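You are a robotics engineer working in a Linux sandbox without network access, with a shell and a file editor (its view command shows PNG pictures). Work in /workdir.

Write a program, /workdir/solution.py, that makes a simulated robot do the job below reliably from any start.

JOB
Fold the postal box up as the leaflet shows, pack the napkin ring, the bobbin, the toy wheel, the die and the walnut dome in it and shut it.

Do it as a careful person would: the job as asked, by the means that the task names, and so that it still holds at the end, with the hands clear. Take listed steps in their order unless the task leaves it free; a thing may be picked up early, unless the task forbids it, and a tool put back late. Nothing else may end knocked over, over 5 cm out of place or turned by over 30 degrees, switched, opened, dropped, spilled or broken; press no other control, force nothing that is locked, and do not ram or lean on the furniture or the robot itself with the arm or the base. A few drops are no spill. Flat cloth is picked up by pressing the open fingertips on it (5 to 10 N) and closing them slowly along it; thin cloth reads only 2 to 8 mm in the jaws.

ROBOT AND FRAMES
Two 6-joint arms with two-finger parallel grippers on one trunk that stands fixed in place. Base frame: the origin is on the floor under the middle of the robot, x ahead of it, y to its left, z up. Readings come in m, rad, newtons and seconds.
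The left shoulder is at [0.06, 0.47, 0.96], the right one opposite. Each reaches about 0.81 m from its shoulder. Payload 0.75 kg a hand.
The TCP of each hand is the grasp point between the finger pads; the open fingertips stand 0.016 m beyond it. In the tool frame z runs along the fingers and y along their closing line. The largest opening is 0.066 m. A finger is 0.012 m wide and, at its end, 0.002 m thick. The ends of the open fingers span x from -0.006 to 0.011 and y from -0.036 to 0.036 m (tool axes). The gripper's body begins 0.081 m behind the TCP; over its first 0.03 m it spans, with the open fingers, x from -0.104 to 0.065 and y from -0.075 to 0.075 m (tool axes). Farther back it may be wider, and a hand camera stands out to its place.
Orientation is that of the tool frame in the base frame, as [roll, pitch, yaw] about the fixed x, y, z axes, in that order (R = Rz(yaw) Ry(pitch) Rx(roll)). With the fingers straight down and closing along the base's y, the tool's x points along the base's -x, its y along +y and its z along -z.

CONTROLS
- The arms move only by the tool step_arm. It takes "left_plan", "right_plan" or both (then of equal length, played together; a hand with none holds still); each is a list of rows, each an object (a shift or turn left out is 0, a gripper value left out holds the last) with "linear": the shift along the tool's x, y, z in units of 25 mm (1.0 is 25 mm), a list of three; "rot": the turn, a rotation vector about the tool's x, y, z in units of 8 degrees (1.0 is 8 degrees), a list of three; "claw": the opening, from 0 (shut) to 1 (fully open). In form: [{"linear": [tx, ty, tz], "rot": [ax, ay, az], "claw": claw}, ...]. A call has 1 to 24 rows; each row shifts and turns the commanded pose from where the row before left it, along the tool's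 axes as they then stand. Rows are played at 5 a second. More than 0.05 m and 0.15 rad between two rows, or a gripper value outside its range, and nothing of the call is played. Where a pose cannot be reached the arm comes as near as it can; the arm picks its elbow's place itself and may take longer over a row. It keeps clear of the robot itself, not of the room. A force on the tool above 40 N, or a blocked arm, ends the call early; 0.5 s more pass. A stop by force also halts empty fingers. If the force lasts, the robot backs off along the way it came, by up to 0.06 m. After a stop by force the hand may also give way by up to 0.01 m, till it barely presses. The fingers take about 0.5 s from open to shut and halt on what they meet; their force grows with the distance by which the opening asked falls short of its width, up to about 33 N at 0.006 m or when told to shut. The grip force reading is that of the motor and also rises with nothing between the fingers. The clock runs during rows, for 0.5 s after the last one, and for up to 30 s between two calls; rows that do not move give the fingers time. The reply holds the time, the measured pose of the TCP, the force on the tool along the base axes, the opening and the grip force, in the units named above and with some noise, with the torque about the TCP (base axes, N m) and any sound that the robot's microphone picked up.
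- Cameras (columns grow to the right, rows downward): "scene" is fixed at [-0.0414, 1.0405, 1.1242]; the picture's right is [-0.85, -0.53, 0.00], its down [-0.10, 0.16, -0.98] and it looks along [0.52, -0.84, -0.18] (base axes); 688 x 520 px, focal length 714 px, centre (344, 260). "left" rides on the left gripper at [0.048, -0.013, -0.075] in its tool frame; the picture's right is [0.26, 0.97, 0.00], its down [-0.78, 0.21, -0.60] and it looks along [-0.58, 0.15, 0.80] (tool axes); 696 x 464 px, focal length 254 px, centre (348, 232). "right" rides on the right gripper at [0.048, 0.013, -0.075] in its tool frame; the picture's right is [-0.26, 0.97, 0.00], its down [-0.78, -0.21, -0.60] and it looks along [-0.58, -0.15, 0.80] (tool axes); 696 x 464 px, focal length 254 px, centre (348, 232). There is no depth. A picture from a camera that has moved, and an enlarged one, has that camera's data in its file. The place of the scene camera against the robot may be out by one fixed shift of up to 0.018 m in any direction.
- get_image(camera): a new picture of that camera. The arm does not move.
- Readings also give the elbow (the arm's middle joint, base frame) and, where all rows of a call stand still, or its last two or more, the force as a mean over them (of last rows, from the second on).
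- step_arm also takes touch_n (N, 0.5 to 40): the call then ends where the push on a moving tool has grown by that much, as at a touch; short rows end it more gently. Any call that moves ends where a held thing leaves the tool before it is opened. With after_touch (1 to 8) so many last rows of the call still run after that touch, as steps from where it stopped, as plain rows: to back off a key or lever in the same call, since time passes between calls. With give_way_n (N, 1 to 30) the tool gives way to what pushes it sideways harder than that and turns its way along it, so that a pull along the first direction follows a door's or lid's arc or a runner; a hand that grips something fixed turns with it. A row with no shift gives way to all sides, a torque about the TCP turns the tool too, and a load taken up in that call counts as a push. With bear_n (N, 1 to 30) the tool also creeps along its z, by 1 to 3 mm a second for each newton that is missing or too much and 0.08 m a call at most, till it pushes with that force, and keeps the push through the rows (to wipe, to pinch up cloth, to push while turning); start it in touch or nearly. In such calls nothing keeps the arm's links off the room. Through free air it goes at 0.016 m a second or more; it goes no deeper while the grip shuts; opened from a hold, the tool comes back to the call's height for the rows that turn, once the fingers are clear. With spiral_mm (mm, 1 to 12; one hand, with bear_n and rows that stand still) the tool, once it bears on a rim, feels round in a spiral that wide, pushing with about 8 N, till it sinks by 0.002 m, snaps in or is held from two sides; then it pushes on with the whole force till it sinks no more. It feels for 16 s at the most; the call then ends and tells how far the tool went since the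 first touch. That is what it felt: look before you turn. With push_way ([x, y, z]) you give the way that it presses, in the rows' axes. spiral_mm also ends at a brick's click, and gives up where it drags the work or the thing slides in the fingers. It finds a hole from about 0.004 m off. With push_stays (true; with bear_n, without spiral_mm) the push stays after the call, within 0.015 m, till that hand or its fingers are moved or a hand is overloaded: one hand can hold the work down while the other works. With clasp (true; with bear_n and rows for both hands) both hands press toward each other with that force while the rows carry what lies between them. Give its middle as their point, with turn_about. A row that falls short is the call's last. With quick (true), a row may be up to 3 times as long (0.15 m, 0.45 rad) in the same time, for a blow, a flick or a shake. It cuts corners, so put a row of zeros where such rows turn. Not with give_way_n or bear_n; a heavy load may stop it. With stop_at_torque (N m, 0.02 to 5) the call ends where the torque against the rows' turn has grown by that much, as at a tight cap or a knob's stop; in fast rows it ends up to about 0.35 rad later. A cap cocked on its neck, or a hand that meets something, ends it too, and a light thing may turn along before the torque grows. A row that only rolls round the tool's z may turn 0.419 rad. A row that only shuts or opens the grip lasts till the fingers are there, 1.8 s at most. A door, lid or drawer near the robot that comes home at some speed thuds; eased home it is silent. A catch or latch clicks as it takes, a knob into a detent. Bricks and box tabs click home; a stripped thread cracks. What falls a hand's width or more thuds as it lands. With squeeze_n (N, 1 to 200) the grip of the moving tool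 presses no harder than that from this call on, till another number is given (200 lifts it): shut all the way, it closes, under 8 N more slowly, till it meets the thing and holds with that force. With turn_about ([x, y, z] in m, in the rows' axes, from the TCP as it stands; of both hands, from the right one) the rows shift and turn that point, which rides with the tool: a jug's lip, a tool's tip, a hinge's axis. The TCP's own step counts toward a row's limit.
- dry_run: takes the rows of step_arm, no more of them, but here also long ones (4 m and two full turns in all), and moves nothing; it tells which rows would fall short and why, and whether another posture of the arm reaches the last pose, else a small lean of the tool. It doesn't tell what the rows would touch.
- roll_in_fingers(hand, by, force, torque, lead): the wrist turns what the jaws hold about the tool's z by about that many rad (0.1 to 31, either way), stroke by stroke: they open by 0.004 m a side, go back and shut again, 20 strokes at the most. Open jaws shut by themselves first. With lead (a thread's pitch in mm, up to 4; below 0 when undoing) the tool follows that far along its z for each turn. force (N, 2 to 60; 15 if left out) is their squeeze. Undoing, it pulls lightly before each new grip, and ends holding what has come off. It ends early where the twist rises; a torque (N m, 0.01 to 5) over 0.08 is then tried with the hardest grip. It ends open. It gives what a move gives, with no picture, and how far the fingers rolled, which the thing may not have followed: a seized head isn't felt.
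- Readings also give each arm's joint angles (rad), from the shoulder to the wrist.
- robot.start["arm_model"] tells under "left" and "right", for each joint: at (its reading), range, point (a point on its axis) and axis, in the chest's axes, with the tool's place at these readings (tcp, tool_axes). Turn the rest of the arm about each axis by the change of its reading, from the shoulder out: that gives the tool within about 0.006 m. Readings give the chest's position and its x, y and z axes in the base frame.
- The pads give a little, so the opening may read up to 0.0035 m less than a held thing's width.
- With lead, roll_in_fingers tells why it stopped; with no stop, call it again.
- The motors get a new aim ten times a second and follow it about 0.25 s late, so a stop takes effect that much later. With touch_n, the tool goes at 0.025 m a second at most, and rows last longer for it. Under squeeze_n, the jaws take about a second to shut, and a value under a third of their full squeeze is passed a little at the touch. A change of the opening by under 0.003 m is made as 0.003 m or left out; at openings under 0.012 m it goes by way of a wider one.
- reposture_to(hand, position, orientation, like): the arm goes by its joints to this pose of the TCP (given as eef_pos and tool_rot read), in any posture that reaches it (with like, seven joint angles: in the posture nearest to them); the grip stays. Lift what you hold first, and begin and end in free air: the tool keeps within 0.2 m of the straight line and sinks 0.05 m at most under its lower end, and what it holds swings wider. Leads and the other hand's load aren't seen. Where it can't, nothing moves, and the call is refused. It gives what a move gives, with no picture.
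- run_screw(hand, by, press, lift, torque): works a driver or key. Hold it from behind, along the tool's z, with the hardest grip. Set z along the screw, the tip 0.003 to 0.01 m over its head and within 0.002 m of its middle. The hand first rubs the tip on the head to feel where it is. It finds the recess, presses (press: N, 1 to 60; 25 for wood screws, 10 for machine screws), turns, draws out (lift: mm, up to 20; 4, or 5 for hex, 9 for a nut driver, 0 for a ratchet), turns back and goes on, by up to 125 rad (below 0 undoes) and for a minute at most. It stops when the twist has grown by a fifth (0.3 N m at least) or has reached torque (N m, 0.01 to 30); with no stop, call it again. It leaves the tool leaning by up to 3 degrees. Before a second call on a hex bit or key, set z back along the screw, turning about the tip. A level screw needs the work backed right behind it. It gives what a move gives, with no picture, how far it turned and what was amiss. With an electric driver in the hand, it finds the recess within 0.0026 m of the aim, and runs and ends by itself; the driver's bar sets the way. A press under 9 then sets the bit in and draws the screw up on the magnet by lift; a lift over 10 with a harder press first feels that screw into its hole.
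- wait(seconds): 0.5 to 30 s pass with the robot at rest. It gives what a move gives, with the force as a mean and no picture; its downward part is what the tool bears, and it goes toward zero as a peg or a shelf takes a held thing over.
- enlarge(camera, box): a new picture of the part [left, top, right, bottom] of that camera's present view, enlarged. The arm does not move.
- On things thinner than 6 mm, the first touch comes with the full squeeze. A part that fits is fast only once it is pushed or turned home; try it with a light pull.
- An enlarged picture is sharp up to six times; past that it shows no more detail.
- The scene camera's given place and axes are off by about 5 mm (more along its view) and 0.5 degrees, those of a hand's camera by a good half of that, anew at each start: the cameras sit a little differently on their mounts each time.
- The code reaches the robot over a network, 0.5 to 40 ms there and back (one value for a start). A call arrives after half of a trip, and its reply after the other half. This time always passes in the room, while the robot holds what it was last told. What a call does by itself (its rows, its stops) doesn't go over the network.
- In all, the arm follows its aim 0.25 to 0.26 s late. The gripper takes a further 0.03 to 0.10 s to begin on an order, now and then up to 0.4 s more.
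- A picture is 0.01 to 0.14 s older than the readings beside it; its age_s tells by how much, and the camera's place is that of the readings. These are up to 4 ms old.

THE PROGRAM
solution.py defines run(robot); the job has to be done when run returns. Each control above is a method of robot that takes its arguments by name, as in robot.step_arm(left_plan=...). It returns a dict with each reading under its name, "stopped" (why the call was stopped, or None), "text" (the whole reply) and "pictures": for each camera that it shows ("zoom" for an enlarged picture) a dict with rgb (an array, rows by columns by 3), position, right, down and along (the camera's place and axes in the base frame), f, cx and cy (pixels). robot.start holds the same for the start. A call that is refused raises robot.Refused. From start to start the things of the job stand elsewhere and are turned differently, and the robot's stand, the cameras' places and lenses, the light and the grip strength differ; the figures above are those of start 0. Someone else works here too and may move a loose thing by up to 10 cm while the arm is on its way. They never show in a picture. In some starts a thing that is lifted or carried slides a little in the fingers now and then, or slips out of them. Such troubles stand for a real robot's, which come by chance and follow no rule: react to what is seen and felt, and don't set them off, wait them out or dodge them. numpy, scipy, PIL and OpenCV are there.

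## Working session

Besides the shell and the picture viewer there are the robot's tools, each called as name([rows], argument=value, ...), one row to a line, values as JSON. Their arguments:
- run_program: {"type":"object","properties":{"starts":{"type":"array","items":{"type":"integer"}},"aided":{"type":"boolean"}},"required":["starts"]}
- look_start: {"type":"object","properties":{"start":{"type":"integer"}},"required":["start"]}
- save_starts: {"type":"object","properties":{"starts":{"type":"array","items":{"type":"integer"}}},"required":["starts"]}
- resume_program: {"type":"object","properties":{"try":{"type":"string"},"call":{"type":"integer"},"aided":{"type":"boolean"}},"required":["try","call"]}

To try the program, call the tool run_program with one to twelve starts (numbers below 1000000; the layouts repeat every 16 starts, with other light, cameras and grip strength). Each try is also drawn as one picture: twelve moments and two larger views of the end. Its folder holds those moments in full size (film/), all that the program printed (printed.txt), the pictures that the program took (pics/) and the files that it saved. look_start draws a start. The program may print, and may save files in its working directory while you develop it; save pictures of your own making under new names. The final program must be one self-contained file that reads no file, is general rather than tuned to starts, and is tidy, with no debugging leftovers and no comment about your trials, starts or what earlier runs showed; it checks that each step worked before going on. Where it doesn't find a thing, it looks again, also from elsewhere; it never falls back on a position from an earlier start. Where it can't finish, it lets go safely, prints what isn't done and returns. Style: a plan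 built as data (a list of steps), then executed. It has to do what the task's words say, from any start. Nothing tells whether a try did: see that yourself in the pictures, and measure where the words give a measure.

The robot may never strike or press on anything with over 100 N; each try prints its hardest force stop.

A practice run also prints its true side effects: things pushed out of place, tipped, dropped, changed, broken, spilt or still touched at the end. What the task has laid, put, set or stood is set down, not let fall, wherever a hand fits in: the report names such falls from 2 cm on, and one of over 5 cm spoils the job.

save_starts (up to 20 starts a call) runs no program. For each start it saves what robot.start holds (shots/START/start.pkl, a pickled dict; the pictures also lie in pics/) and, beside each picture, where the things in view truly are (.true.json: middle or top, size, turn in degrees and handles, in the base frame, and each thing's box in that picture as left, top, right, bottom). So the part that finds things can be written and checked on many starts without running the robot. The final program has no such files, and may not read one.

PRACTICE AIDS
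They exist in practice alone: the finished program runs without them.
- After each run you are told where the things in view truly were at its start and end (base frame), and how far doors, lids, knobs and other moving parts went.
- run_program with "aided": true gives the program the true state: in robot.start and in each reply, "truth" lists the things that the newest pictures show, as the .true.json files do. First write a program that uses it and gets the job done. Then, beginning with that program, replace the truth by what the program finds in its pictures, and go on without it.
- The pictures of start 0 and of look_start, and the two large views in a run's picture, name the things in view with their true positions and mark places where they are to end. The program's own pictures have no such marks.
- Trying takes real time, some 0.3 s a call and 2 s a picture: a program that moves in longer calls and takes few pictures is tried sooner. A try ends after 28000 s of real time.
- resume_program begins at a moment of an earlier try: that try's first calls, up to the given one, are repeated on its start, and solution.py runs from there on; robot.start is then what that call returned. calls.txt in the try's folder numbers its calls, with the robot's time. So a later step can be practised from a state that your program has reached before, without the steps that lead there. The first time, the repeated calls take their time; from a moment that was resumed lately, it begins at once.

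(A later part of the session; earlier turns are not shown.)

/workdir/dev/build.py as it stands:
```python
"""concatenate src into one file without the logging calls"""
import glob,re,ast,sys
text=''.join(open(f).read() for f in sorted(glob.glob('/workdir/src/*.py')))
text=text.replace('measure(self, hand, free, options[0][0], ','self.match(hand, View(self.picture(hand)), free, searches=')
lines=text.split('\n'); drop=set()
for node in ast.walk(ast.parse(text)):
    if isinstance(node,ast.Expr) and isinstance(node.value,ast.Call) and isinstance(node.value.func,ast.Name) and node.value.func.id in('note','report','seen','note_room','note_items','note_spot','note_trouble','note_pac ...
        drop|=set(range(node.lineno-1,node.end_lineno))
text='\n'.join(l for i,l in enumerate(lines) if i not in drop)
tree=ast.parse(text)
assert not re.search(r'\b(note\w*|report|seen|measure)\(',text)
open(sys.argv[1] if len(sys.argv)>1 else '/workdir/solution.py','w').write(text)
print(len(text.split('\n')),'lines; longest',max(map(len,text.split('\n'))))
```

View /tmp/ends.png

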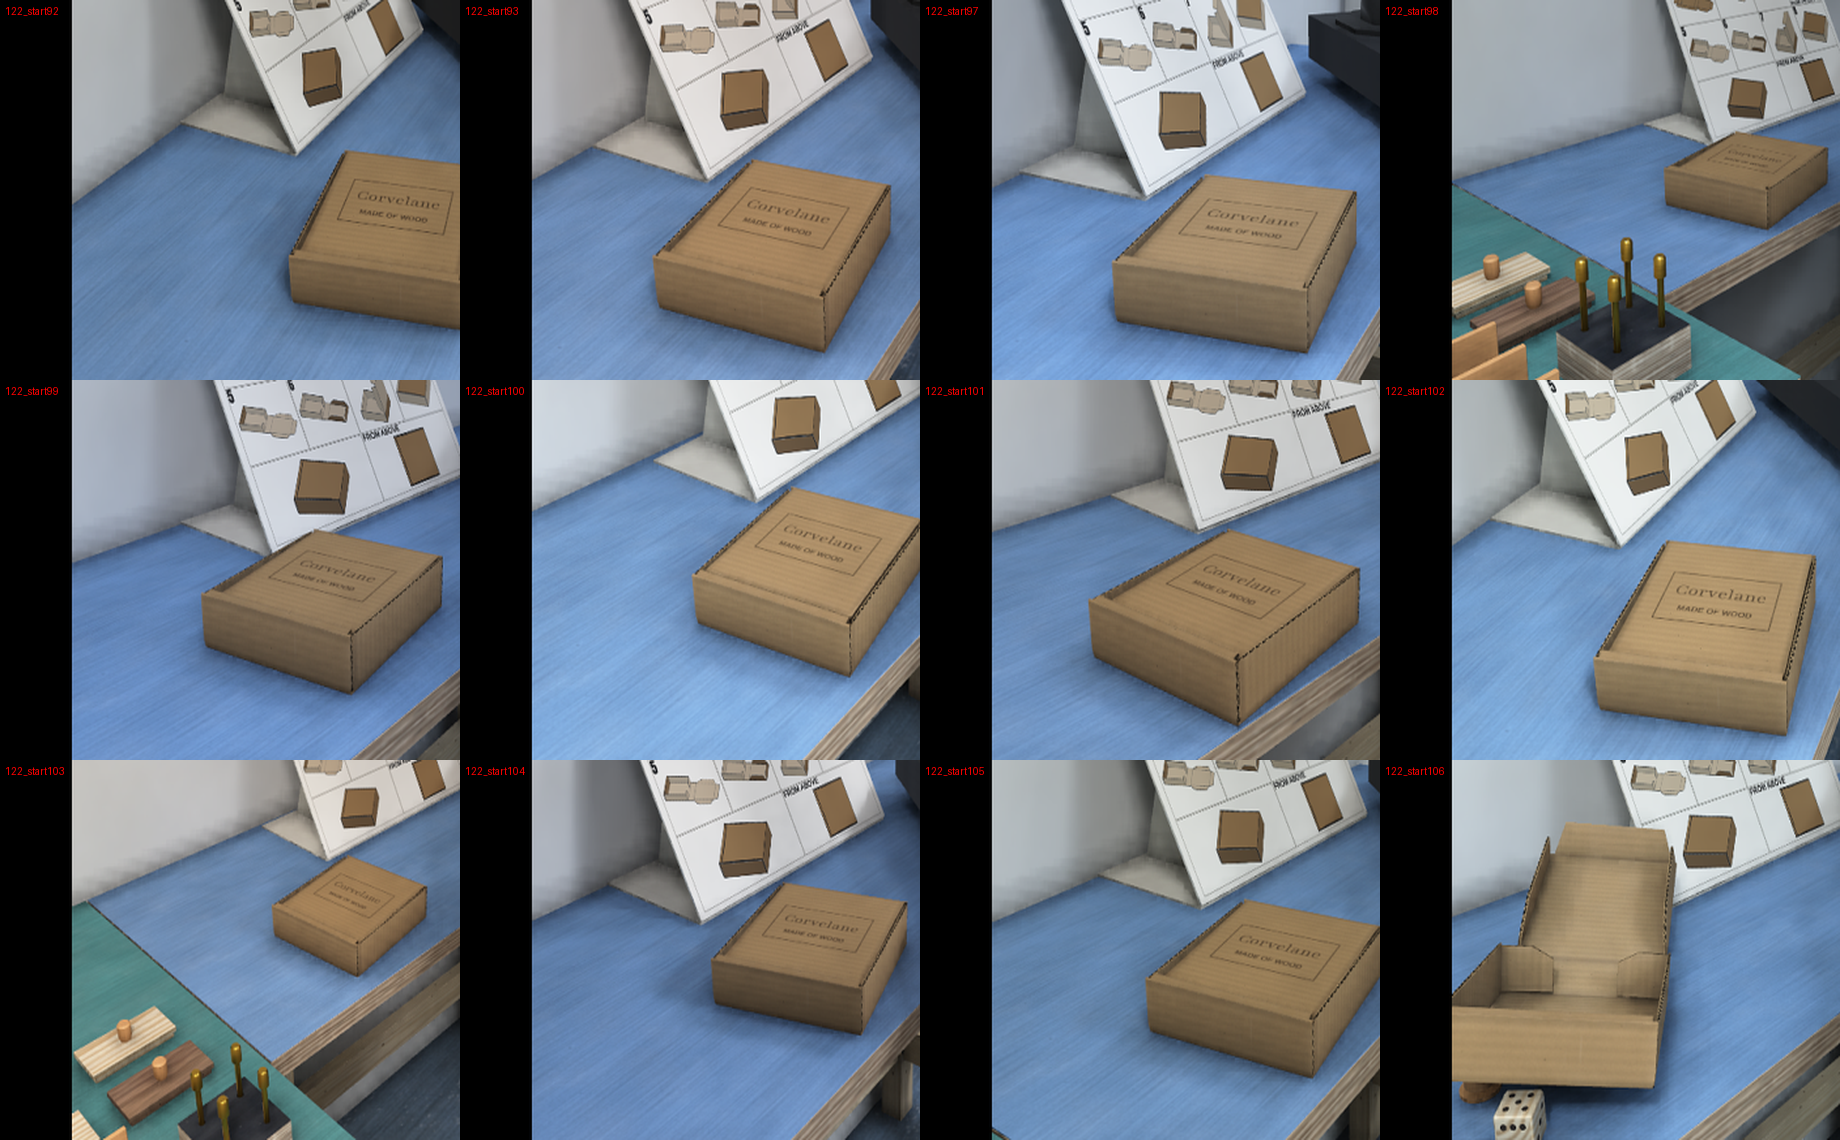

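```bash
cd /workdir && cp -r src /tmp/src_123 && python dev/build.py && cp solution.py /tmp/sol_123.py && diff /tmp/sol_122.py solution.py
```

```text
3136 lines; longest 139
2491c2491
<     """How well a hand can hold a thing at a place, at each yaw; 1 is ample."""
---
>     """How well a hand can hold a thing at a place, at each yaw, with nothing else between its fingers; 1 is ample."""
2501c2501,2502
<                 (placed(CORNERS, p[i], R[i])[..., 2] - TABLE) / 0.02]
---
>                 (placed(CORNERS, p[i], R[i])[..., 2] - TABLE) / 0.02,
>                 distance(placed(TIP + np.outer(np.linspace(-0.5, 0.5, 33), Y_ * opening), p[i], R[i]), solids) / 0.004]
2597c2598
<     if not width - 14 * MM < arm.width < width + 10 * MM:
---
>     if not width - 14 * MM < arm.width < width + 2 * MM:
```

run_program(starts=[106,107,108,109,110,111,112,113,114,115,116,117])

```text
start 106: the program ran to its end; ended at 1726 s after 941 calls; force stops 0; side effects: none; picture: runs/123_start106/film.png
truly, at the start (base frame, m): postal box middle [0.258, -0.25, 0.741], turned 133.0 degrees; napkin ring middle [0.496, -0.037, 0.754], turned -132.0 degrees; postal box inside top [0.257, -0.252, 0.743], turned 133.0 degrees; bobbin middle [0.514, 0.044, 0.756], turned -129.0 degrees; toy wheel middle [0.485, -0.138, 0.75], turned -158.0 degrees; die middle [0.576, 0.009, 0.755], turned -133.0 degrees; walnut dome middle [0.561, -0.088, 0.754], turned -121.0 degrees; leaflet middle [0.41, -0.431, 0.873], turned -135.0 degrees; postal box left front ear middle [0.409, -0.252, 0.741], turned to -0.0 degrees (shut 90.0, open 0.0); postal box left side middle [0.328, -0.326, 0.741], turned to 0.0 degrees (shut 90.0, open 0.0); postal box front wall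 middle [0.338, -0.177, 0.741], turned to -0.0 degrees (shut 90.0, open 0.0); postal box wall top middle [0.356, -0.16, 0.741], turned to 0.0 degrees (shut 90.0, open 0.0); postal box inner wall middle [0.374, -0.144, 0.741], turned to 0.0 degrees (shut 90.0, open 0.0); postal box left back ear middle [0.249, -0.399, 0.741], turned to 0.0 degrees (shut 90.0, open 0.0); postal box right front ear middle [0.27, -0.1, 0.741], turned to -0.0 degrees (shut 90.0, open 0.0); postal box back wall middle [0.179, -0.324, 0.741], turned to -0.0 degrees (shut 90.0, open 0.0)
truly, at the end (base frame, m): postal box middle [0.44, 0.006, 0.741], turned 144.0 degrees; postal box inside top [0.439, 0.005, 0.743], turned 144.0 degrees; leaflet middle [0.41, -0.431, 0.873], turned -135.0 degrees
truly, parts that move: postal box left front ear turns from 90 (shut) to 0 (open) degrees: -0 at the start, -29.4 to 172 on the way, 89.5 at the end; postal box left side turns from 90 (shut) to 0 (open) degrees: 0 at the start, 0 to 149.1 on the way, 88.8 at the end; postal box front wall turns from 90 (shut) to 0 (open) degrees: -0 at the start, -0.9 to 91 on the way, 89.3 at the end; postal box wall top turns from 90 (shut) to 0 (open) degrees: 0 at the start, -0.4 to 86.5 on the way, 84.7 at the end; postal box inner wall turns from 90 (shut) to 0 (open) degrees: 0 at the start, -1.3 to 123.3 on the way, 94.3 at the end; postal box left back ear turns from 90 (shut) to 0 (open) degrees: 0 at the start, -29.7 to 169.7 on the way, 89.5 at the end; postal box right front ear turns from 90 (shut) to 0 (open) degrees: -0 at the start, -31 to 172 on the way, 89.5 at the end; postal box back wall turns from 90 (shut) to 0 (open) degrees: -0 at the start, -6.1 to 90.6 on the way, 87.2 at the end
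Trying to fold the right side to 24 degrees: the toy wheel is not in the fingers.
The box is folded, packed and shut.

start 107: the program ran to its end; ended at 1827 s after 938 calls; force stops 0; side effects: none; picture: runs/123_start107/film.png
truly, at the start (base frame, m): postal box middle [0.317, -0.192, 0.741], turned 139.0 degrees; napkin ring middle [0.454, 0.048, 0.754], turned -151.0 degrees; postal box inside top [0.316, -0.193, 0.743], turned 139.0 degrees; bobbin middle [0.566, 0.068, 0.756], turned -143.0 degrees; toy wheel middle [0.487, -0.028, 0.75], turned -164.0 degrees; die middle [0.603, -0.064, 0.755], turned -113.0 degrees; walnut dome middle [0.541, -0.111, 0.754], turned -99.0 degrees; leaflet middle [0.42, -0.425, 0.873], turned -135.0 degrees; postal box left side middle [0.395, -0.259, 0.741], turned to 0.0 degrees (shut 90.0, open 0.0); postal box left back ear middle [0.325, -0.341, 0.741], turned to 0.0 degrees (shut 90.0, open 0.0); postal box back wall middle [0.246, -0.274, 0.741], turned to -0.0 degrees (shut 90.0, open 0.0); postal box left front ear middle [0.467, -0.175, 0.741], turned to -0.0 degrees (shut 90.0, open 0.0); postal box front wall middle [0.388, -0.11, 0.741], turned to -0.0 degrees (shut 90.0, open 0.0); postal box wall top middle [0.404, -0.091, 0.741], turned to 0.0 degrees (shut 90.0, open 0.0); postal box right front ear middle [0.311, -0.041, 0.741], turned to -0.0 degrees (shut 90.0, open 0.0); postal box left lid wing middle [0.248, -0.415, 0.741], turned to 0.0 degrees (shut 90.0, open 0.0)
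truly, at the end (base frame, m): postal box middle [0.44, 0.0, 0.741], turned 143.0 degrees; napkin ring middle [0.444, -0.05, 0.757], turned -151.0 degrees; postal box inside top [0.439, -0.001, 0.743], turned 143.0 degrees; bobbin middle [0.435, -0.001, 0.759], turned 170.0 degrees; toy wheel middle [0.391, -0.011, 0.753], turned 33.0 degrees; die middle [0.485, 0.009, 0.758], turned -165.0 degrees; walnut dome middle [0.735, -0.109, 0.754], turned -115.0 degrees; leaflet middle [0.42, -0.425, 0.873], turned -135.0 degrees; postal box lid flap middle [0.277, -0.22, 0.849], turned to 56.8 degrees (shut 90.0, open 0.0); brass corner pin middle [0.518, 0.378, 0.788], turned -135.0 degrees; postal box left lid wing middle [0.386, -0.201, 0.813], turned to 92.4 degrees (shut 90.0, open 0.0); brass corner pin middle [0.552, 0.412, 0.788], turned -135.0 degrees; brass corner pin middle [0.552, 0.344, 0.788], turned -135.0 degrees; postal box lid middle [0.322, -0.159, 0.797], turned to -1.6 degrees (shut 90.0, open 0.0); brass corner pin middle [0.586, 0.378, 0.788], turned -135.0 degrees
truly, parts that move: postal box left side turns from 90 (shut) to 0 (open) degrees: 0 at the start, 0 to 149.7 on the way, 88.8 at the end; postal box left back ear turns from 90 (shut) to 0 (open) degrees: 0 at the start, -31.6 to 168.6 on the way, 90.3 at the end; postal box back wall turns from 90 (shut) to 0 (open) degrees: -0 at the start, -2.2 to 43.7 on the way, 27.3 at the end; postal box left front ear turns from 90 (shut) to 0 (open) degrees: -0 at the start, -31.2 to 172 on the way, 89.5 at the end; postal box front wall turns from 90 (shut) to 0 (open) degrees: -0 at the start, -2.3 to 91 on the way, 89.3 at the end; postal box wall top turns from 90 (shut) to 0 (open) degrees: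 0 at the start, -0.4 to 85.8 on the way, 84 at the end; postal box right front ear turns from 90 (shut) to 0 (open) degrees: -0 at the start, -27.8 to 170.9 on the way, 89.5 at the end; postal box left lid wing turns from 90 (shut) to 0 (open) degrees: 0 at the start, 0 to 172 on the way, 92.4 at the end
Trying to pack the walnut dome: the walnut dome is not in the fingers.
Trying to pack the walnut dome: there is no place for the box where the hands can do this.
Trying to pack the walnut dome: there is no place for the box where the hands can do this.
Trying to pack the walnut dome: there is no place for the box where the hands can do this.
Trying to pack the walnut dome: there is no place for the box where the hands can do this.
Trying to pack the walnut dome: there is no place for the box where the hands can do this.
Trying to pack the walnut dome: there is no place for the box where the hands can do this.
Trying to pack the walnut dome: there is no place for the box where the hands can do this.
Giving up: could not pack the walnut dome. Not done: pack the walnut dome; shut the lid; press the lid home.

start 108: the program ran to its end; ended at 1813 s after 951 calls; force stops 0; side effects: none; picture: runs/123_start108/film.png
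truly, at the start (base frame, m): postal box middle [0.277, -0.225, 0.741], turned 135.0 degrees; napkin ring middle [0.415, -0.021, 0.754], turned -156.0 degrees; postal box inside top [0.276, -0.227, 0.743], turned 135.0 degrees; bobbin middle [0.515, 0.066, 0.756], turned -105.0 degrees; toy wheel middle [0.492, -0.065, 0.75], turned -113.0 degrees; die middle [0.546, -0.118, 0.755], turned -159.0 degrees; walnut dome middle [0.606, -0.071, 0.754], turned -168.0 degrees; leaflet middle [0.399, -0.445, 0.873], turned -136.0 degrees; postal box left side middle [0.35, -0.299, 0.741], turned to 0.0 degrees (shut 90.0, open 0.0); postal box left front ear middle [0.428, -0.221, 0.741], turned to -0.0 degrees (shut 90.0, open 0.0); postal box left back ear middle [0.274, -0.374, 0.741], turned to 0.0 degrees (shut 90.0, open 0.0); postal box right front ear middle [0.283, -0.075, 0.741], turned to -0.0 degrees (shut 90.0, open 0.0); postal box inner wall middle [0.389, -0.114, 0.741], turned to 0.0 degrees (shut 90.0, open 0.0); postal box wall top middle [0.372, -0.132, 0.741], turned to 0.0 degrees (shut 90.0, open 0.0); postal box front wall middle [0.354, -0.149, 0.741], turned to -0.0 degrees (shut 90.0, open 0.0); postal box back wall middle [0.201, -0.302, 0.741], turned to -0.0 degrees (shut 90.0, open 0.0)
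truly, at the end (base frame, m): postal box middle [0.441, -0.005, 0.741], turned 146.0 degrees; postal box inside top [0.44, -0.006, 0.743], turned 146.0 degrees; leaflet middle [0.399, -0.445, 0.873], turned -136.0 degrees
truly, parts that move: postal box left side turns from 90 (shut) to 0 (open) degrees: 0 at the start, 0 to 151.8 on the way, 88.7 at the end; postal box left front ear turns from 90 (shut) to 0 (open) degrees: -0 at the start, -38.5 to 171.3 on the way, 89.5 at the end; postal box left back ear turns from 90 (shut) to 0 (open) degrees: 0 at the start, -38.9 to 168.4 on the way, 89.6 at the end; postal box right front ear turns from 90 (shut) to 0 (open) degrees: -0 at the start, -37.1 to 170.6 on the way, 89.5 at the end; postal box inner wall turns from 90 (shut) to 0 (open) degrees: 0 at the start, 0 to 148.4 on the way, 97.8 at the end; postal box wall top turns from 90 (shut) to 0 (open) degrees: 0 at the start, -0.3 to 83.1 on the way, 81.1 at the end; postal box front wall turns from 90 (shut) to 0 (open) degrees: -0 at the start, -1.1 to 90.7 on the way, 89.4 at the end; postal box back wall turns from 90 (shut) to 0 (open) degrees: -0 at the start, -2 to 90.6 on the way, 87.2 at the end
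The box is folded, packed and shut.

start 109: the program ran to its end; ended at 1799 s after 945 calls; force stops 0; side effects: none; picture: runs/123_start109/film.png
truly, at the start (base frame, m): postal box middle [0.27, -0.239, 0.741], turned 124.0 degrees; napkin ring middle [0.471, -0.063, 0.754], turned -118.0 degrees; postal box inside top [0.269, -0.24, 0.743], turned 124.0 degrees; bobbin middle [0.488, 0.062, 0.756], turned -115.0 degrees; toy wheel middle [0.36, -0.028, 0.75], turned -165.0 degrees; die middle [0.533, -0.163, 0.755], turned -89.0 degrees; walnut dome middle [0.569, -0.092, 0.754], turned -126.0 degrees; leaflet middle [0.421, -0.425, 0.873], turned -135.0 degrees; postal box left front ear middle [0.419, -0.264, 0.741], turned to -0.0 degrees (shut 90.0, open 0.0); postal box front wall middle [0.361, -0.179, 0.741], turned to -0.0 degrees (shut 90.0, open 0.0); postal box wall top middle [0.381, -0.166, 0.741], turned to -0.0 degrees (shut 90.0, open 0.0); postal box inner wall middle [0.402, -0.152, 0.742], turned to 0.0 degrees (shut 90.0, open 0.0); postal box left side middle [0.327, -0.325, 0.741], turned to 0.0 degrees (shut 90.0, open 0.0); postal box right front ear middle [0.306, -0.092, 0.741], turned to -0.0 degrees (shut 90.0, open 0.0); postal box left back ear middle [0.238, -0.384, 0.741], turned to 0.0 degrees (shut 90.0, open 0.0); postal box right side middle [0.213, -0.153, 0.741], turned to 0.0 degrees (shut 90.0, open 0.0)
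truly, at the end (base frame, m): postal box middle [0.445, -0.012, 0.741], turned 142.0 degrees; postal box inside top [0.444, -0.014, 0.743], turned 142.0 degrees; leaflet middle [0.421, -0.425, 0.873], turned -135.0 degrees; brass corner pin middle [0.586, 0.378, 0.788], turned -135.0 degrees; drilled pin block middle [0.552, 0.378, 0.758], turned -135.0 degrees
truly, parts that move: postal box left front ear turns from 90 (shut) to 0 (open) degrees: -0 at the start, -33.9 to 172 on the way, 89.5 at the end; postal box front wall turns from 90 (shut) to 0 (open) degrees: -0 at the start, -2.7 to 90.7 on the way, 89.4 at the end; postal box wall top turns from 90 (shut) to 0 (open) degrees: -0 at the start, -0.3 to 82.7 on the way, 80.4 at the end; postal box inner wall turns from 90 (shut) to 0 (open) degrees: 0 at the start, 0 to 154.5 on the way, 98.6 at the end; postal box left side turns from 90 (shut) to 0 (open) degrees: 0 at the start, 0 to 150.2 on the way, 88.6 at the end; postal box right front ear turns from 90 (shut) to 0 (open) degrees: -0 at the start, -37.7 to 170.7 on the way, 89.5 at the end; postal box left back ear turns from 90 (shut) to 0 (open) degrees: 0 at the start, -34.5 to 172 on the way, 89.6 at the end; postal box right side turns from 90 (shut) to 0 (open) degrees: 0 at the start, 0 to 151.2 on the way, 89.4 at the end
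The box is folded, packed and shut.

start 110: the program ran to its end; ended at 1481 s after 784 calls; force stops 0; side effects: none; picture: runs/123_start110/film.png
truly, at the start (base frame, m): postal box middle [0.531, -0.196, 0.741], turned -175.0 degrees; napkin ring middle [0.456, 0.033, 0.754], turned -90.0 degrees; postal box inside top [0.531, -0.197, 0.743], turned -175.0 degrees; bobbin middle [0.549, 0.169, 0.756], turned -86.0 degrees; toy wheel middle [0.604, 0.059, 0.75], turned -82.0 degrees; die middle [0.572, 0.23, 0.755], turned -72.0 degrees; walnut dome middle [0.642, 0.137, 0.754], turned -84.0 degrees; brass corner pin middle [0.347, 0.433, 0.788], turned -90.0 degrees; brass corner pin middle [0.299, 0.433, 0.788], turned -90.0 degrees; brass corner pin middle [0.347, 0.481, 0.788], turned -90.0 degrees; drilled pin block middle [0.323, 0.457, 0.758], turned -90.0 degrees; brass corner pin middle [0.299, 0.481, 0.788], turned -90.0 degrees; walnut bay lid middle [0.46, 0.468, 0.756], turned -90.0 degrees; postal box right front ear middle [0.418, -0.095, 0.741], turned to -0.0 degrees (shut 90.0, open 0.0); postal box inner wall middle [0.517, -0.039, 0.741], turned to 0.0 degrees (shut 90.0, open 0.0); pine bay lid middle [0.546, 0.468, 0.756], turned -90.0 degrees
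truly, at the end (base frame, m): postal box middle [0.502, -0.072, 0.742], turned 177.0 degrees; napkin ring middle [0.447, 0.297, 0.754], turned -30.0 degrees; postal box inside top [0.502, -0.074, 0.743], turned 177.0 degrees; bobbin middle [0.548, 0.3, 0.756], turned -56.0 degrees; toy wheel middle [0.604, 0.059, 0.75], turned -82.0 degrees; die middle [0.572, 0.23, 0.755], turned -72.0 degrees; walnut dome middle [0.642, 0.137, 0.754], turned -84.0 degrees; brass corner pin middle [0.299, 0.481, 0.788], turned -90.0 degrees; brass corner pin middle [0.299, 0.433, 0.788], turned -90.0 degrees; brass corner pin middle [0.347, 0.481, 0.788], turned -90.0 degrees; brass corner pin middle [0.347, 0.433, 0.788], turned -90.0 degrees; drilled pin block middle [0.323, 0.457, 0.758], turned -90.0 degrees; cross divider middle [0.28, 0.602, 0.771], turned -90.0 degrees; cross divider middle [0.328, 0.602, 0.771], turned -90.0 degrees; cross divider middle [0.376, 0.602, 0.771], turned -90.0 degrees; small slotted board middle [0.328, 0.603, 0.749], turned -90.0 degrees
truly, parts that move: postal box right front ear turns from 90 (shut) to 0 (open) degrees: -0 at the start, -33.9 to 171.6 on the way, 89.5 at the end; postal box inner wall turns from 90 (shut) to 0 (open) degrees: 0 at the start, -0.1 to 154.5 on the way, 93.4 at the end; postal box right back ear turns from 90 (shut) to 0 (open) degrees: 0 at the start, -33.8 to 172 on the way, 87.6 at the end; postal box right side turns from 90 (shut) to 0 (open) degrees: 0 at the start, 0 to 148.3 on the way, 88.9 at the end; postal box front wall turns from 90 (shut) to 0 (open) degrees: -0 at the start, -1.6 to 90.8 on the way, 89.3 at the end; postal box back wall turns from 90 (shut) to 0 (open) degrees: -0 at the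 start, -0.5 to 1 on the way, -0.1 at the end; postal box left side turns from 90 (shut) to 0 (open) degrees: 0 at the start, 0 to 152.5 on the way, 89.4 at the end; postal box left back ear turns from 90 (shut) to 0 (open) degrees: 0 at the start, -41.5 to 171 on the way, 88.5 at the end
Giving up: could not fold the right lid wing to 50 degrees. Not done: fold the right lid wing to 50 degrees; fold the right lid wing to 88 degrees; fold the left lid wing to 50 degrees; fold the left lid wing to 88 degrees; fold the lid flap to 25 degrees; fold the lid flap to 50 degrees; lift the lid; raise the back wall; pack the napkin ring; pack the bobbin; pack the toy wheel; pack the die; pack the walnut dome; shut the lid; press the lid home.

start 111: the program ran to its end; ended at 1877 s after 978 calls; force stops 1, the hardest at 40 N; side effects: none; picture: runs/123_start111/film.png
truly, at the start (base frame, m): postal box middle [0.308, -0.21, 0.741], turned 140.0 degrees; napkin ring middle [0.46, 0.038, 0.754], turned -167.0 degrees; postal box inside top [0.307, -0.211, 0.743], turned 140.0 degrees; bobbin middle [0.519, 0.08, 0.756], turned -146.0 degrees; toy wheel middle [0.514, -0.096, 0.75], turned -135.0 degrees; die middle [0.545, 0.003, 0.755], turned -97.0 degrees; walnut dome middle [0.59, -0.114, 0.754], turned -120.0 degrees; postal box left side middle [0.388, -0.276, 0.741], turned to 0.0 degrees (shut 90.0, open 0.0); postal box front wall middle [0.378, -0.126, 0.741], turned to -0.0 degrees (shut 90.0, open 0.0); postal box left front ear middle [0.458, -0.191, 0.741], turned to -0.0 degrees (shut 90.0, open 0.0); postal box wall top middle [0.394, -0.107, 0.741], turned to 0.0 degrees (shut 90.0, open 0.0); leaflet middle [0.424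, -0.413, 0.873], turned -133.0 degrees; postal box inner wall middle [0.409, -0.089, 0.741], turned to 0.0 degrees (shut 90.0, open 0.0); postal box right side middle [0.229, -0.143, 0.741], turned to 0.0 degrees (shut 90.0, open 0.0); postal box back wall middle [0.239, -0.293, 0.741], turned to -0.0 degrees (shut 90.0, open 0.0); postal box left back ear middle [0.318, -0.358, 0.741], turned to 0.0 degrees (shut 90.0, open 0.0)
truly, at the end (base frame, m): postal box middle [0.405, -0.048, 0.741], turned 152.0 degrees; postal box inside top [0.404, -0.05, 0.743], turned 152.0 degrees; leaflet middle [0.424, -0.413, 0.873], turned -133.0 degrees
truly, parts that move: postal box left side turns from 90 (shut) to 0 (open) degrees: 0 at the start, 0 to 150.1 on the way, 88.5 at the end; postal box front wall turns from 90 (shut) to 0 (open) degrees: -0 at the start, -2.3 to 90.8 on the way, 89.5 at the end; postal box left front ear turns from 90 (shut) to 0 (open) degrees: -0 at the start, -32.8 to 171.4 on the way, 89.6 at the end; postal box wall top turns from 90 (shut) to 0 (open) degrees: 0 at the start, -0.3 to 79.7 on the way, 77 at the end; postal box inner wall turns from 90 (shut) to 0 (open) degrees: 0 at the start, -0.2 to 154.4 on the way, 101.8 at the end; postal box right side turns from 90 (shut) to 0 (open) degrees: 0 at the start, 0 to 149.9 on the way, 89.4 at the end; postal box back wall turns from 90 (shut) to 0 (open) degrees: -0 at the start, -2.8 to 90.6 on the way, 87.4 at the end; postal box left back ear turns from 90 (shut) to 0 (open) degrees: 0 at the start, -33.3 to 170.1 on the way, 89.6 at the end
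Trying to fold the right side to 24 degrees: a move of the right arm was stopped in row 1 (right hand): the force on the tool passed its limit at 40 N (the readings are from after the stop); the commanded pose is now the measured one.
The box is folded, packed and shut.

start 112: the program ran to its end; ended at 1823 s after 931 calls; force stops 1, the hardest at 40 N; side effects: none; picture: runs/123_start112/film.png
truly, at the start (base frame, m): postal box middle [0.539, -0.195, 0.741], turned 179.0 degrees; napkin ring middle [0.47, 0.077, 0.754], turned -84.0 degrees; postal box inside top [0.539, -0.196, 0.743], turned 179.0 degrees; bobbin middle [0.589, 0.221, 0.756], turned -76.0 degrees; toy wheel middle [0.591, 0.071, 0.75], turned -118.0 degrees; die middle [0.695, 0.192, 0.755], turned -42.0 degrees; walnut dome middle [0.663, 0.124, 0.754], turned -111.0 degrees; brass corner pin middle [0.347, 0.433, 0.788], turned -90.0 degrees; brass corner pin middle [0.299, 0.433, 0.788], turned -90.0 degrees; brass corner pin middle [0.347, 0.481, 0.788], turned -90.0 degrees; walnut bay lid middle [0.46, 0.468, 0.756], turned -90.0 degrees; brass corner pin middle [0.299, 0.481, 0.788], turned -90.0 degrees; postal box right front ear middle [0.438, -0.083, 0.741], turned to -0.0 degrees (shut 90.0, open 0.0); postal box right side middle [0.436, -0.193, 0.741], turned to 0.0 degrees (shut 90.0, open 0.0); drilled pin block middle [0.323, 0.457, 0.758], turned -90.0 degrees; pine bay lid middle [0.546, 0.468, 0.756], turned -90.0 degrees
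truly, at the end (base frame, m): postal box middle [0.465, 0.031, 0.741], turned 178.0 degrees; postal box inside top [0.465, 0.029, 0.743], turned 178.0 degrees; brass corner pin middle [0.299, 0.481, 0.788], turned -90.0 degrees; brass corner pin middle [0.299, 0.433, 0.788], turned -90.0 degrees; brass corner pin middle [0.347, 0.481, 0.788], turned -90.0 degrees; brass corner pin middle [0.347, 0.433, 0.788], turned -90.0 degrees; drilled pin block middle [0.323, 0.457, 0.758], turned -90.0 degrees; cross divider middle [0.28, 0.602, 0.771], turned -90.0 degrees; cross divider middle [0.328, 0.602, 0.771], turned -90.0 degrees; cross divider middle [0.376, 0.602, 0.771], turned -90.0 degrees; small slotted board middle [0.328, 0.603, 0.749], turned -90.0 degrees; walnut bay lid middle [0.46, 0.468, 0.756], turned -90.0 degrees; pine bay lid middle [0.46, 0.608, 0.756], turned -90.0 degrees; pine bay lid middle [0.546, 0.468, 0.756], turned -90.0 degrees
truly, parts that move: postal box right front ear turns from 90 (shut) to 0 (open) degrees: -0 at the start, -32.2 to 171.8 on the way, 89.5 at the end; postal box right side turns from 90 (shut) to 0 (open) degrees: 0 at the start, 0 to 149.7 on the way, 89.6 at the end; postal box right back ear turns from 90 (shut) to 0 (open) degrees: 0 at the start, -32.7 to 170.8 on the way, 89.5 at the end; postal box front wall turns from 90 (shut) to 0 (open) degrees: -0 at the start, -2.2 to 90.7 on the way, 89.4 at the end; postal box wall top turns from 90 (shut) to 0 (open) degrees: 0 at the start, -0.3 to 84.2 on the way, 82 at the end; postal box back wall turns from 90 (shut) to 0 (open) degrees: -0 at the start, -1 to 90.6 on the way, 87.3 at the end; postal box left back ear turns from 90 (shut) to 0 (open) degrees: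 0 at the start, -40.5 to 172 on the way, 89.5 at the end; postal box left side turns from 90 (shut) to 0 (open) degrees: 0 at the start, 0 to 152.1 on the way, 88.7 at the end
Trying to fold the left side to 55 degrees: a move of the right arm was stopped in row 1 (right hand): the force on the tool passed its limit at 40 N (the readings are from after the stop); the commanded pose is now the measured one.
Trying to lock the front wall: the right arm could not go on.
The box is folded, packed and shut.

start 113: the program ran to its end; ended at 1953 s after 1031 calls; force stops 2, the hardest at 40 N; side effects: none; picture: runs/123_start113/film.png
truly, at the start (base frame, m): postal box middle [0.261, -0.195, 0.741], turned 120.0 degrees; napkin ring middle [0.415, 0.015, 0.754], turned -128.0 degrees; postal box inside top [0.26, -0.195, 0.743], turned 120.0 degrees; bobbin middle [0.496, 0.049, 0.756], turned -125.0 degrees; toy wheel middle [0.463, -0.054, 0.75], turned -127.0 degrees; die middle [0.575, -0.016, 0.755], turned -102.0 degrees; walnut dome middle [0.571, -0.095, 0.754], turned -138.0 degrees; postal box right front ear middle [0.306, -0.05, 0.741], turned to -0.0 degrees (shut 90.0, open 0.0); postal box front wall middle [0.356, -0.141, 0.741], turned to -0.0 degrees (shut 90.0, open 0.0); postal box wall top middle [0.377, -0.129, 0.741], turned to -0.0 degrees (shut 90.0, open 0.0); postal box inner wall middle [0.398, -0.117, 0.741], turned to 0.0 degrees (shut 90.0, open 0.0); postal box right side middle [0.21, -0.105, 0.741], turned to 0.0 degrees (shut 90.0, open 0.0); postal box left front ear middle [0.408, -0.229, 0.741], turned to -0.0 degrees (shut 90.0, open 0.0); postal box left side middle [0.313, -0.284, 0.741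], turned to 0.0 degrees (shut 90.0, open 0.0); leaflet middle [0.423, -0.413, 0.873], turned -132.0 degrees; postal box back wall middle [0.167, -0.248, 0.741], turned to -0.0 degrees (shut 90.0, open 0.0)
truly, at the end (base frame, m): postal box middle [0.442, 0.003, 0.741], turned 143.0 degrees; postal box inside top [0.441, 0.002, 0.743], turned 143.0 degrees; leaflet middle [0.423, -0.413, 0.873], turned -132.0 degrees
truly, parts that move: postal box right front ear turns from 90 (shut) to 0 (open) degrees: -0 at the start, -35.2 to 172 on the way, 89.5 at the end; postal box front wall turns from 90 (shut) to 0 (open) degrees: -0 at the start, -2.1 to 90.8 on the way, 89.5 at the end; postal box wall top turns from 90 (shut) to 0 (open) degrees: -0 at the start, -0.4 to 79.7 on the way, 78.5 at the end; postal box inner wall turns from 90 (shut) to 0 (open) degrees: 0 at the start, 0 to 154.5 on the way, 100.4 at the end; postal box right side turns from 90 (shut) to 0 (open) degrees: 0 at the start, 0 to 150.5 on the way, 89.3 at the end; postal box left front ear turns from 90 (shut) to 0 (open) degrees: -0 at the start, -29.3 to 170.4 on the way, 89.5 at the end; postal box left side turns from 90 (shut) to 0 (open) degrees: 0 at the start, 0 to 149.4 on the way, 88.5 at the end; postal box back wall turns from 90 (shut) to 0 (open) degrees: -0 at the start, -1.3 to 90.6 on the way, 87.2 at the end
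Trying to fold the right side to 24 degrees: the napkin ring was not where it had been seen.
Trying to fold the left side to 24 degrees: a move of the right arm was stopped in row 3 (right hand): the force on the tool passed its limit at 40 N (the readings are from after the stop); the commanded pose is now the measured one.
Trying to fold the left lid wing to 50 degrees: a move of the right arm was stopped in row 1 (right hand): the force on the tool passed its limit at 40 N (the readings are from after the stop); the commanded pose is now the measured one.
The box is folded, packed and shut.

start 114: the program ran to its end; ended at 1801 s after 938 calls; force stops 0; side effects: none; picture: runs/123_start114/film.png
truly, at the start (base frame, m): postal box middle [0.293, -0.206, 0.741], turned 138.0 degrees; napkin ring middle [0.449, 0.036, 0.754], turned -128.0 degrees; postal box inside top [0.292, -0.207, 0.743], turned 138.0 degrees; bobbin middle [0.49, 0.09, 0.756], turned -117.0 degrees; toy wheel middle [0.46, -0.045, 0.75], turned -143.0 degrees; die middle [0.545, -0.037, 0.755], turned -132.0 degrees; walnut dome middle [0.59, -0.097, 0.754], turned -157.0 degrees; leaflet middle [0.411, -0.426, 0.873], turned -135.0 degrees; postal box right front ear middle [0.292, -0.055, 0.741], turned to -0.0 degrees (shut 90.0, open 0.0); postal box inner wall middle [0.399, -0.089, 0.741], turned to 0.0 degrees (shut 90.0, open 0.0); postal box left side middle [0.369, -0.275, 0.741], turned to 0.0 degrees (shut 90.0, open 0.0); postal box wall top middle [0.383, -0.108, 0.741], turned to 0.0 degrees (shut 90.0, open 0.0); postal box front wall middle [0.366, -0.126, 0.741], turned to -0.0 degrees (shut 90.0, open 0.0); postal box left back ear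 middle [0.296, -0.355, 0.741], turned to 0.0 degrees (shut 90.0, open 0.0); postal box left front ear middle [0.444, -0.194, 0.741], turned to -0.0 degrees (shut 90.0, open 0.0); postal box back wall middle [0.22, -0.286, 0.741], turned to -0.0 degrees (shut 90.0, open 0.0)
truly, at the end (base frame, m): postal box middle [0.444, 0.014, 0.741], turned 145.0 degrees; postal box inside top [0.443, 0.013, 0.743], turned 145.0 degrees; leaflet middle [0.411, -0.426, 0.873], turned -135.0 degrees
truly, parts that move: postal box right front ear turns from 90 (shut) to 0 (open) degrees: -0 at the start, -29.5 to 169.8 on the way, 89.5 at the end; postal box inner wall turns from 90 (shut) to 0 (open) degrees: 0 at the start, 0 to 145.7 on the way, 97 at the end; postal box left side turns from 90 (shut) to 0 (open) degrees: 0 at the start, 0 to 153 on the way, 88.7 at the end; postal box wall top turns from 90 (shut) to 0 (open) degrees: 0 at the start, -0.4 to 84.3 on the way, 82 at the end; postal box front wall turns from 90 (shut) to 0 (open) degrees: -0 at the start, -3.3 to 90.8 on the way, 89.4 at the end; postal box left back ear turns from 90 (shut) to 0 (open) degrees: 0 at the start, -44.3 to 172 on the way, 89.5 at the end; postal box left front ear turns from 90 (shut) to 0 (open) degrees: -0 at the start, -43.9 to 172 on the way, 89.5 at the end; postal box back wall turns from 90 (shut) to 0 (open) degrees: -0 at the start, -3.1 to 90.6 on the way, 87.2 at the end
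The box is folded, packed and shut.

start 115: the program ran to its end; ended at 1784 s after 948 calls; force stops 0; side effects: none; picture: runs/123_start115/film.png
truly, at the start (base frame, m): postal box middle [0.255, -0.203, 0.741], turned 140.0 degrees; napkin ring middle [0.468, 0.045, 0.754], turned -119.0 degrees; postal box inside top [0.254, -0.204, 0.743], turned 140.0 degrees; bobbin middle [0.523, 0.001, 0.756], turned -124.0 degrees; toy wheel middle [0.474, -0.061, 0.75], turned -117.0 degrees; die middle [0.605, -0.07, 0.755], turned -96.0 degrees; walnut dome middle [0.562, -0.12, 0.754], turned -128.0 degrees; leaflet middle [0.421, -0.424, 0.873], turned -136.0 degrees; postal box left side middle [0.334, -0.269, 0.741], turned to 0.0 degrees (shut 90.0, open 0.0); postal box left back ear middle [0.265, -0.352, 0.741], turned to 0.0 degrees (shut 90.0, open 0.0); postal box right front ear middle [0.247, -0.052, 0.741], turned to -0.0 degrees (shut 90.0, open 0.0); postal box inner wall middle [0.356, -0.082, 0.741], turned to 0.0 degrees (shut 90.0, open 0.0); postal box left front ear middle [0.405, -0.184, 0.741], turned to -0.0 degrees (shut 90.0, open 0.0); postal box wall top middle [0.34, -0.101, 0.741], turned to 0.0 degrees (shut 90.0, open 0.0); postal box front wall middle [0.324, -0.12, 0.741], turned to -0.0 degrees (shut 90.0, open 0.0); postal box left lid wing middle [0.189, -0.427, 0.741], turned to 0.0 degrees (shut 90.0, open 0.0)
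truly, at the end (base frame, m): postal box inside top [0.389, -0.061, 0.743], turned 153.0 degrees; leaflet middle [0.421, -0.424, 0.873], turned -136.0 degrees; brass corner pin middle [0.518, 0.378, 0.788], turned -135.0 degrees; brass corner pin middle [0.552, 0.412, 0.788], turned -135.0 degrees; brass corner pin middle [0.552, 0.344, 0.788], turned -135.0 degrees; brass corner pin middle [0.586, 0.378, 0.788], turned -135.0 degrees; drilled pin block middle [0.552, 0.378, 0.758], turned -135.0 degrees
truly, parts that move: postal box left side turns from 90 (shut) to 0 (open) degrees: 0 at the start, 0 to 152 on the way, 88.9 at the end; postal box left back ear turns from 90 (shut) to 0 (open) degrees: 0 at the start, -41.1 to 172 on the way, 89.4 at the end; postal box right front ear turns from 90 (shut) to 0 (open) degrees: -0 at the start, -35.2 to 172 on the way, 89.5 at the end; postal box inner wall turns from 90 (shut) to 0 (open) degrees: 0 at the start, -0.1 to 154.4 on the way, 99.5 at the end; postal box left front ear turns from 90 (shut) to 0 (open) degrees: -0 at the start, -40.6 to 172 on the way, 89.5 at the end; postal box wall top turns from 90 (shut) to 0 (open) degrees: 0 at the start, -0.2 to 81.9 on the way, 79.4 at the end; postal box front wall turns from 90 (shut) to 0 (open) degrees: -0 at the start, -1.3 to 90.7 on the way, 89.4 at the end; postal box left lid wing turns from 90 (shut) to 0 (open) degrees: 0 at the start, 0 to 172 on the way, 91.4 at the end
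The box is folded, packed and shut.

start 116: the program ran to its end; ended at 1845 s after 993 calls; force stops 0; side effects: none; picture: runs/123_start116/film.png
truly, at the start (base frame, m): postal box middle [0.295, -0.21, 0.741], turned 130.0 degrees; napkin ring middle [0.428, 0.033, 0.754], turned -147.0 degrees; postal box inside top [0.294, -0.211, 0.743], turned 130.0 degrees; bobbin middle [0.492, 0.074, 0.756], turned -161.0 degrees; toy wheel middle [0.491, -0.021, 0.75], turned -155.0 degrees; die middle [0.563, -0.118, 0.755], turned -114.0 degrees; walnut dome middle [0.592, -0.06, 0.754], turned -144.0 degrees; leaflet middle [0.407, -0.428, 0.873], turned -133.0 degrees; postal box right front ear middle [0.313, -0.06, 0.741], turned to -0.0 degrees (shut 90.0, open 0.0); postal box left front ear middle [0.446, -0.218, 0.741], turned to -0.0 degrees (shut 90.0, open 0.0); postal box left side middle [0.361, -0.289, 0.741], turned to 0.0 degrees (shut 90.0, open 0.0); postal box inner wall middle [0.416, -0.109, 0.741], turned to 0.0 degrees (shut 90.0, open 0.0); postal box wall top middle [0.397, -0.124, 0.741], turned to 0.0 degrees (shut 90.0, open 0.0); postal box front wall middle [0.378, -0.14, 0.741], turned to 0.0 degrees (shut 90.0, open 0.0); postal box left back ear middle [0.279, -0.358, 0.742], turned to 0.0 degrees (shut 90.0, open 0.0); postal box right side middle [0.228, -0.131, 0.741], turned to -0.0 degrees (shut 90.0, open 0.0)
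truly, at the end (base frame, m): postal box middle [0.432, -0.024, 0.741], turned 146.0 degrees; postal box inside top [0.431, -0.026, 0.743], turned 146.0 degrees; leaflet middle [0.407, -0.428, 0.873], turned -133.0 degrees
truly, parts that move: postal box right front ear turns from 90 (shut) to 0 (open) degrees: -0 at the start, -31.1 to 172 on the way, 89.5 at the end; postal box left front ear turns from 90 (shut) to 0 (open) degrees: -0 at the start, -33.7 to 171.6 on the way, 89.5 at the end; postal box left side turns from 90 (shut) to 0 (open) degrees: 0 at the start, 0 to 150.3 on the way, 88.6 at the end; postal box inner wall turns from 90 (shut) to 0 (open) degrees: 0 at the start, -1.4 to 123 on the way, 97.3 at the end; postal box wall top turns from 90 (shut) to 0 (open) degrees: 0 at the start, -0.3 to 83.2 on the way, 81.6 at the end; postal box front wall turns from 90 (shut) to 0 (open) degrees: 0 at the start, -2.4 to 90.9 on the way, 89.4 at the end; postal box left back ear turns from 90 (shut) to 0 (open) degrees: 0 at the start, -34.2 to 171.6 on the way, 89.6 at the end; postal box right side turns from 90 (shut) to 0 (open) degrees: -0 at the start, -0 to 149.4 on the way, 89.5 at the end
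Trying to bend the front wall to 13 degrees: out of the left arm's reach.
The box is folded, packed and shut.

start 117: the program ran to its end; ended at 1757 s after 927 calls; force stops 1, the hardest at 40 N; side effects: none; picture: runs/123_start117/film.png
truly, at the start (base frame, m): postal box middle [0.314, -0.273, 0.741], turned 130.0 degrees; napkin ring middle [0.455, 0.01, 0.754], turned -165.0 degrees; postal box inside top [0.312, -0.274, 0.743], turned 130.0 degrees; bobbin middle [0.572, -0.046, 0.756], turned -160.0 degrees; toy wheel middle [0.501, -0.078, 0.75], turned -154.0 degrees; die middle [0.609, -0.084, 0.755], turned -137.0 degrees; walnut dome middle [0.552, -0.155, 0.754], turned -124.0 degrees; leaflet middle [0.445, -0.469, 0.873], turned -135.0 degrees; postal box left side middle [0.38, -0.352, 0.741], turned to 0.0 degrees (shut 90.0, open 0.0); postal box left back ear middle [0.297, -0.421, 0.741], turned to 0.0 degrees (shut 90.0, open 0.0); postal box left front ear middle [0.464, -0.281, 0.741], turned to -0.0 degrees (shut 90.0, open 0.0); postal box back wall middle [0.23, -0.342, 0.741], turned to -0.0 degrees (shut 90.0, open 0.0); postal box front wall middle [0.397, -0.203, 0.741], turned to -0.0 degrees (shut 90.0, open 0.0); postal box wall top middle [0.416, -0.187, 0.741], turned to 0.0 degrees (shut 90.0, open 0.0); postal box left lid wing middle [0.209, -0.482, 0.741], turned to 0.0 degrees (shut 90.0, open 0.0); postal box inner wall middle [0.435, -0.172, 0.741], turned to 0.0 degrees (shut 90.0, open 0.0)
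truly, at the end (base frame, m): postal box inside top [0.41, -0.116, 0.743], turned 147.0 degrees; leaflet middle [0.445, -0.469, 0.873], turned -135.0 degrees; postal box back wall middle [0.362, -0.188, 0.763], turned to 87.2 degrees (shut 90.0, open 0.0)
truly, parts that move: postal box left side turns from 90 (shut) to 0 (open) degrees: 0 at the start, 0 to 152.5 on the way, 88.8 at the end; postal box left back ear turns from 90 (shut) to 0 (open) degrees: 0 at the start, -43.1 to 169.7 on the way, 89.5 at the end; postal box left front ear turns from 90 (shut) to 0 (open) degrees: -0 at the start, -42.6 to 170 on the way, 89.5 at the end; postal box back wall turns from 90 (shut) to 0 (open) degrees: -0 at the start, -0.5 to 90.6 on the way, 87.2 at the end; postal box front wall turns from 90 (shut) to 0 (open) degrees: -0 at the start, -1.4 to 90.8 on the way, 89.4 at the end; postal box wall top turns from 90 (shut) to 0 (open) degrees: 0 at the start, -0.4 to 83.9 on the way, 83.3 at the end; postal box left lid wing turns from 90 (shut) to 0 (open) degrees: 0 at the start, 0 to 172 on the way, 101.9 at the end; postal box inner wall turns from 90 (shut) to 0 (open) degrees: 0 at the start, -0.3 to 123.5 on the way, 95.7 at the end
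Trying to fold the right lid wing to 50 degrees: a move of the right arm was stopped in row 1 (right hand): the force on the tool passed its limit at 40 N (the readings are from after the stop); the commanded pose is now the measured one.
The box is folded, packed and shut.
```

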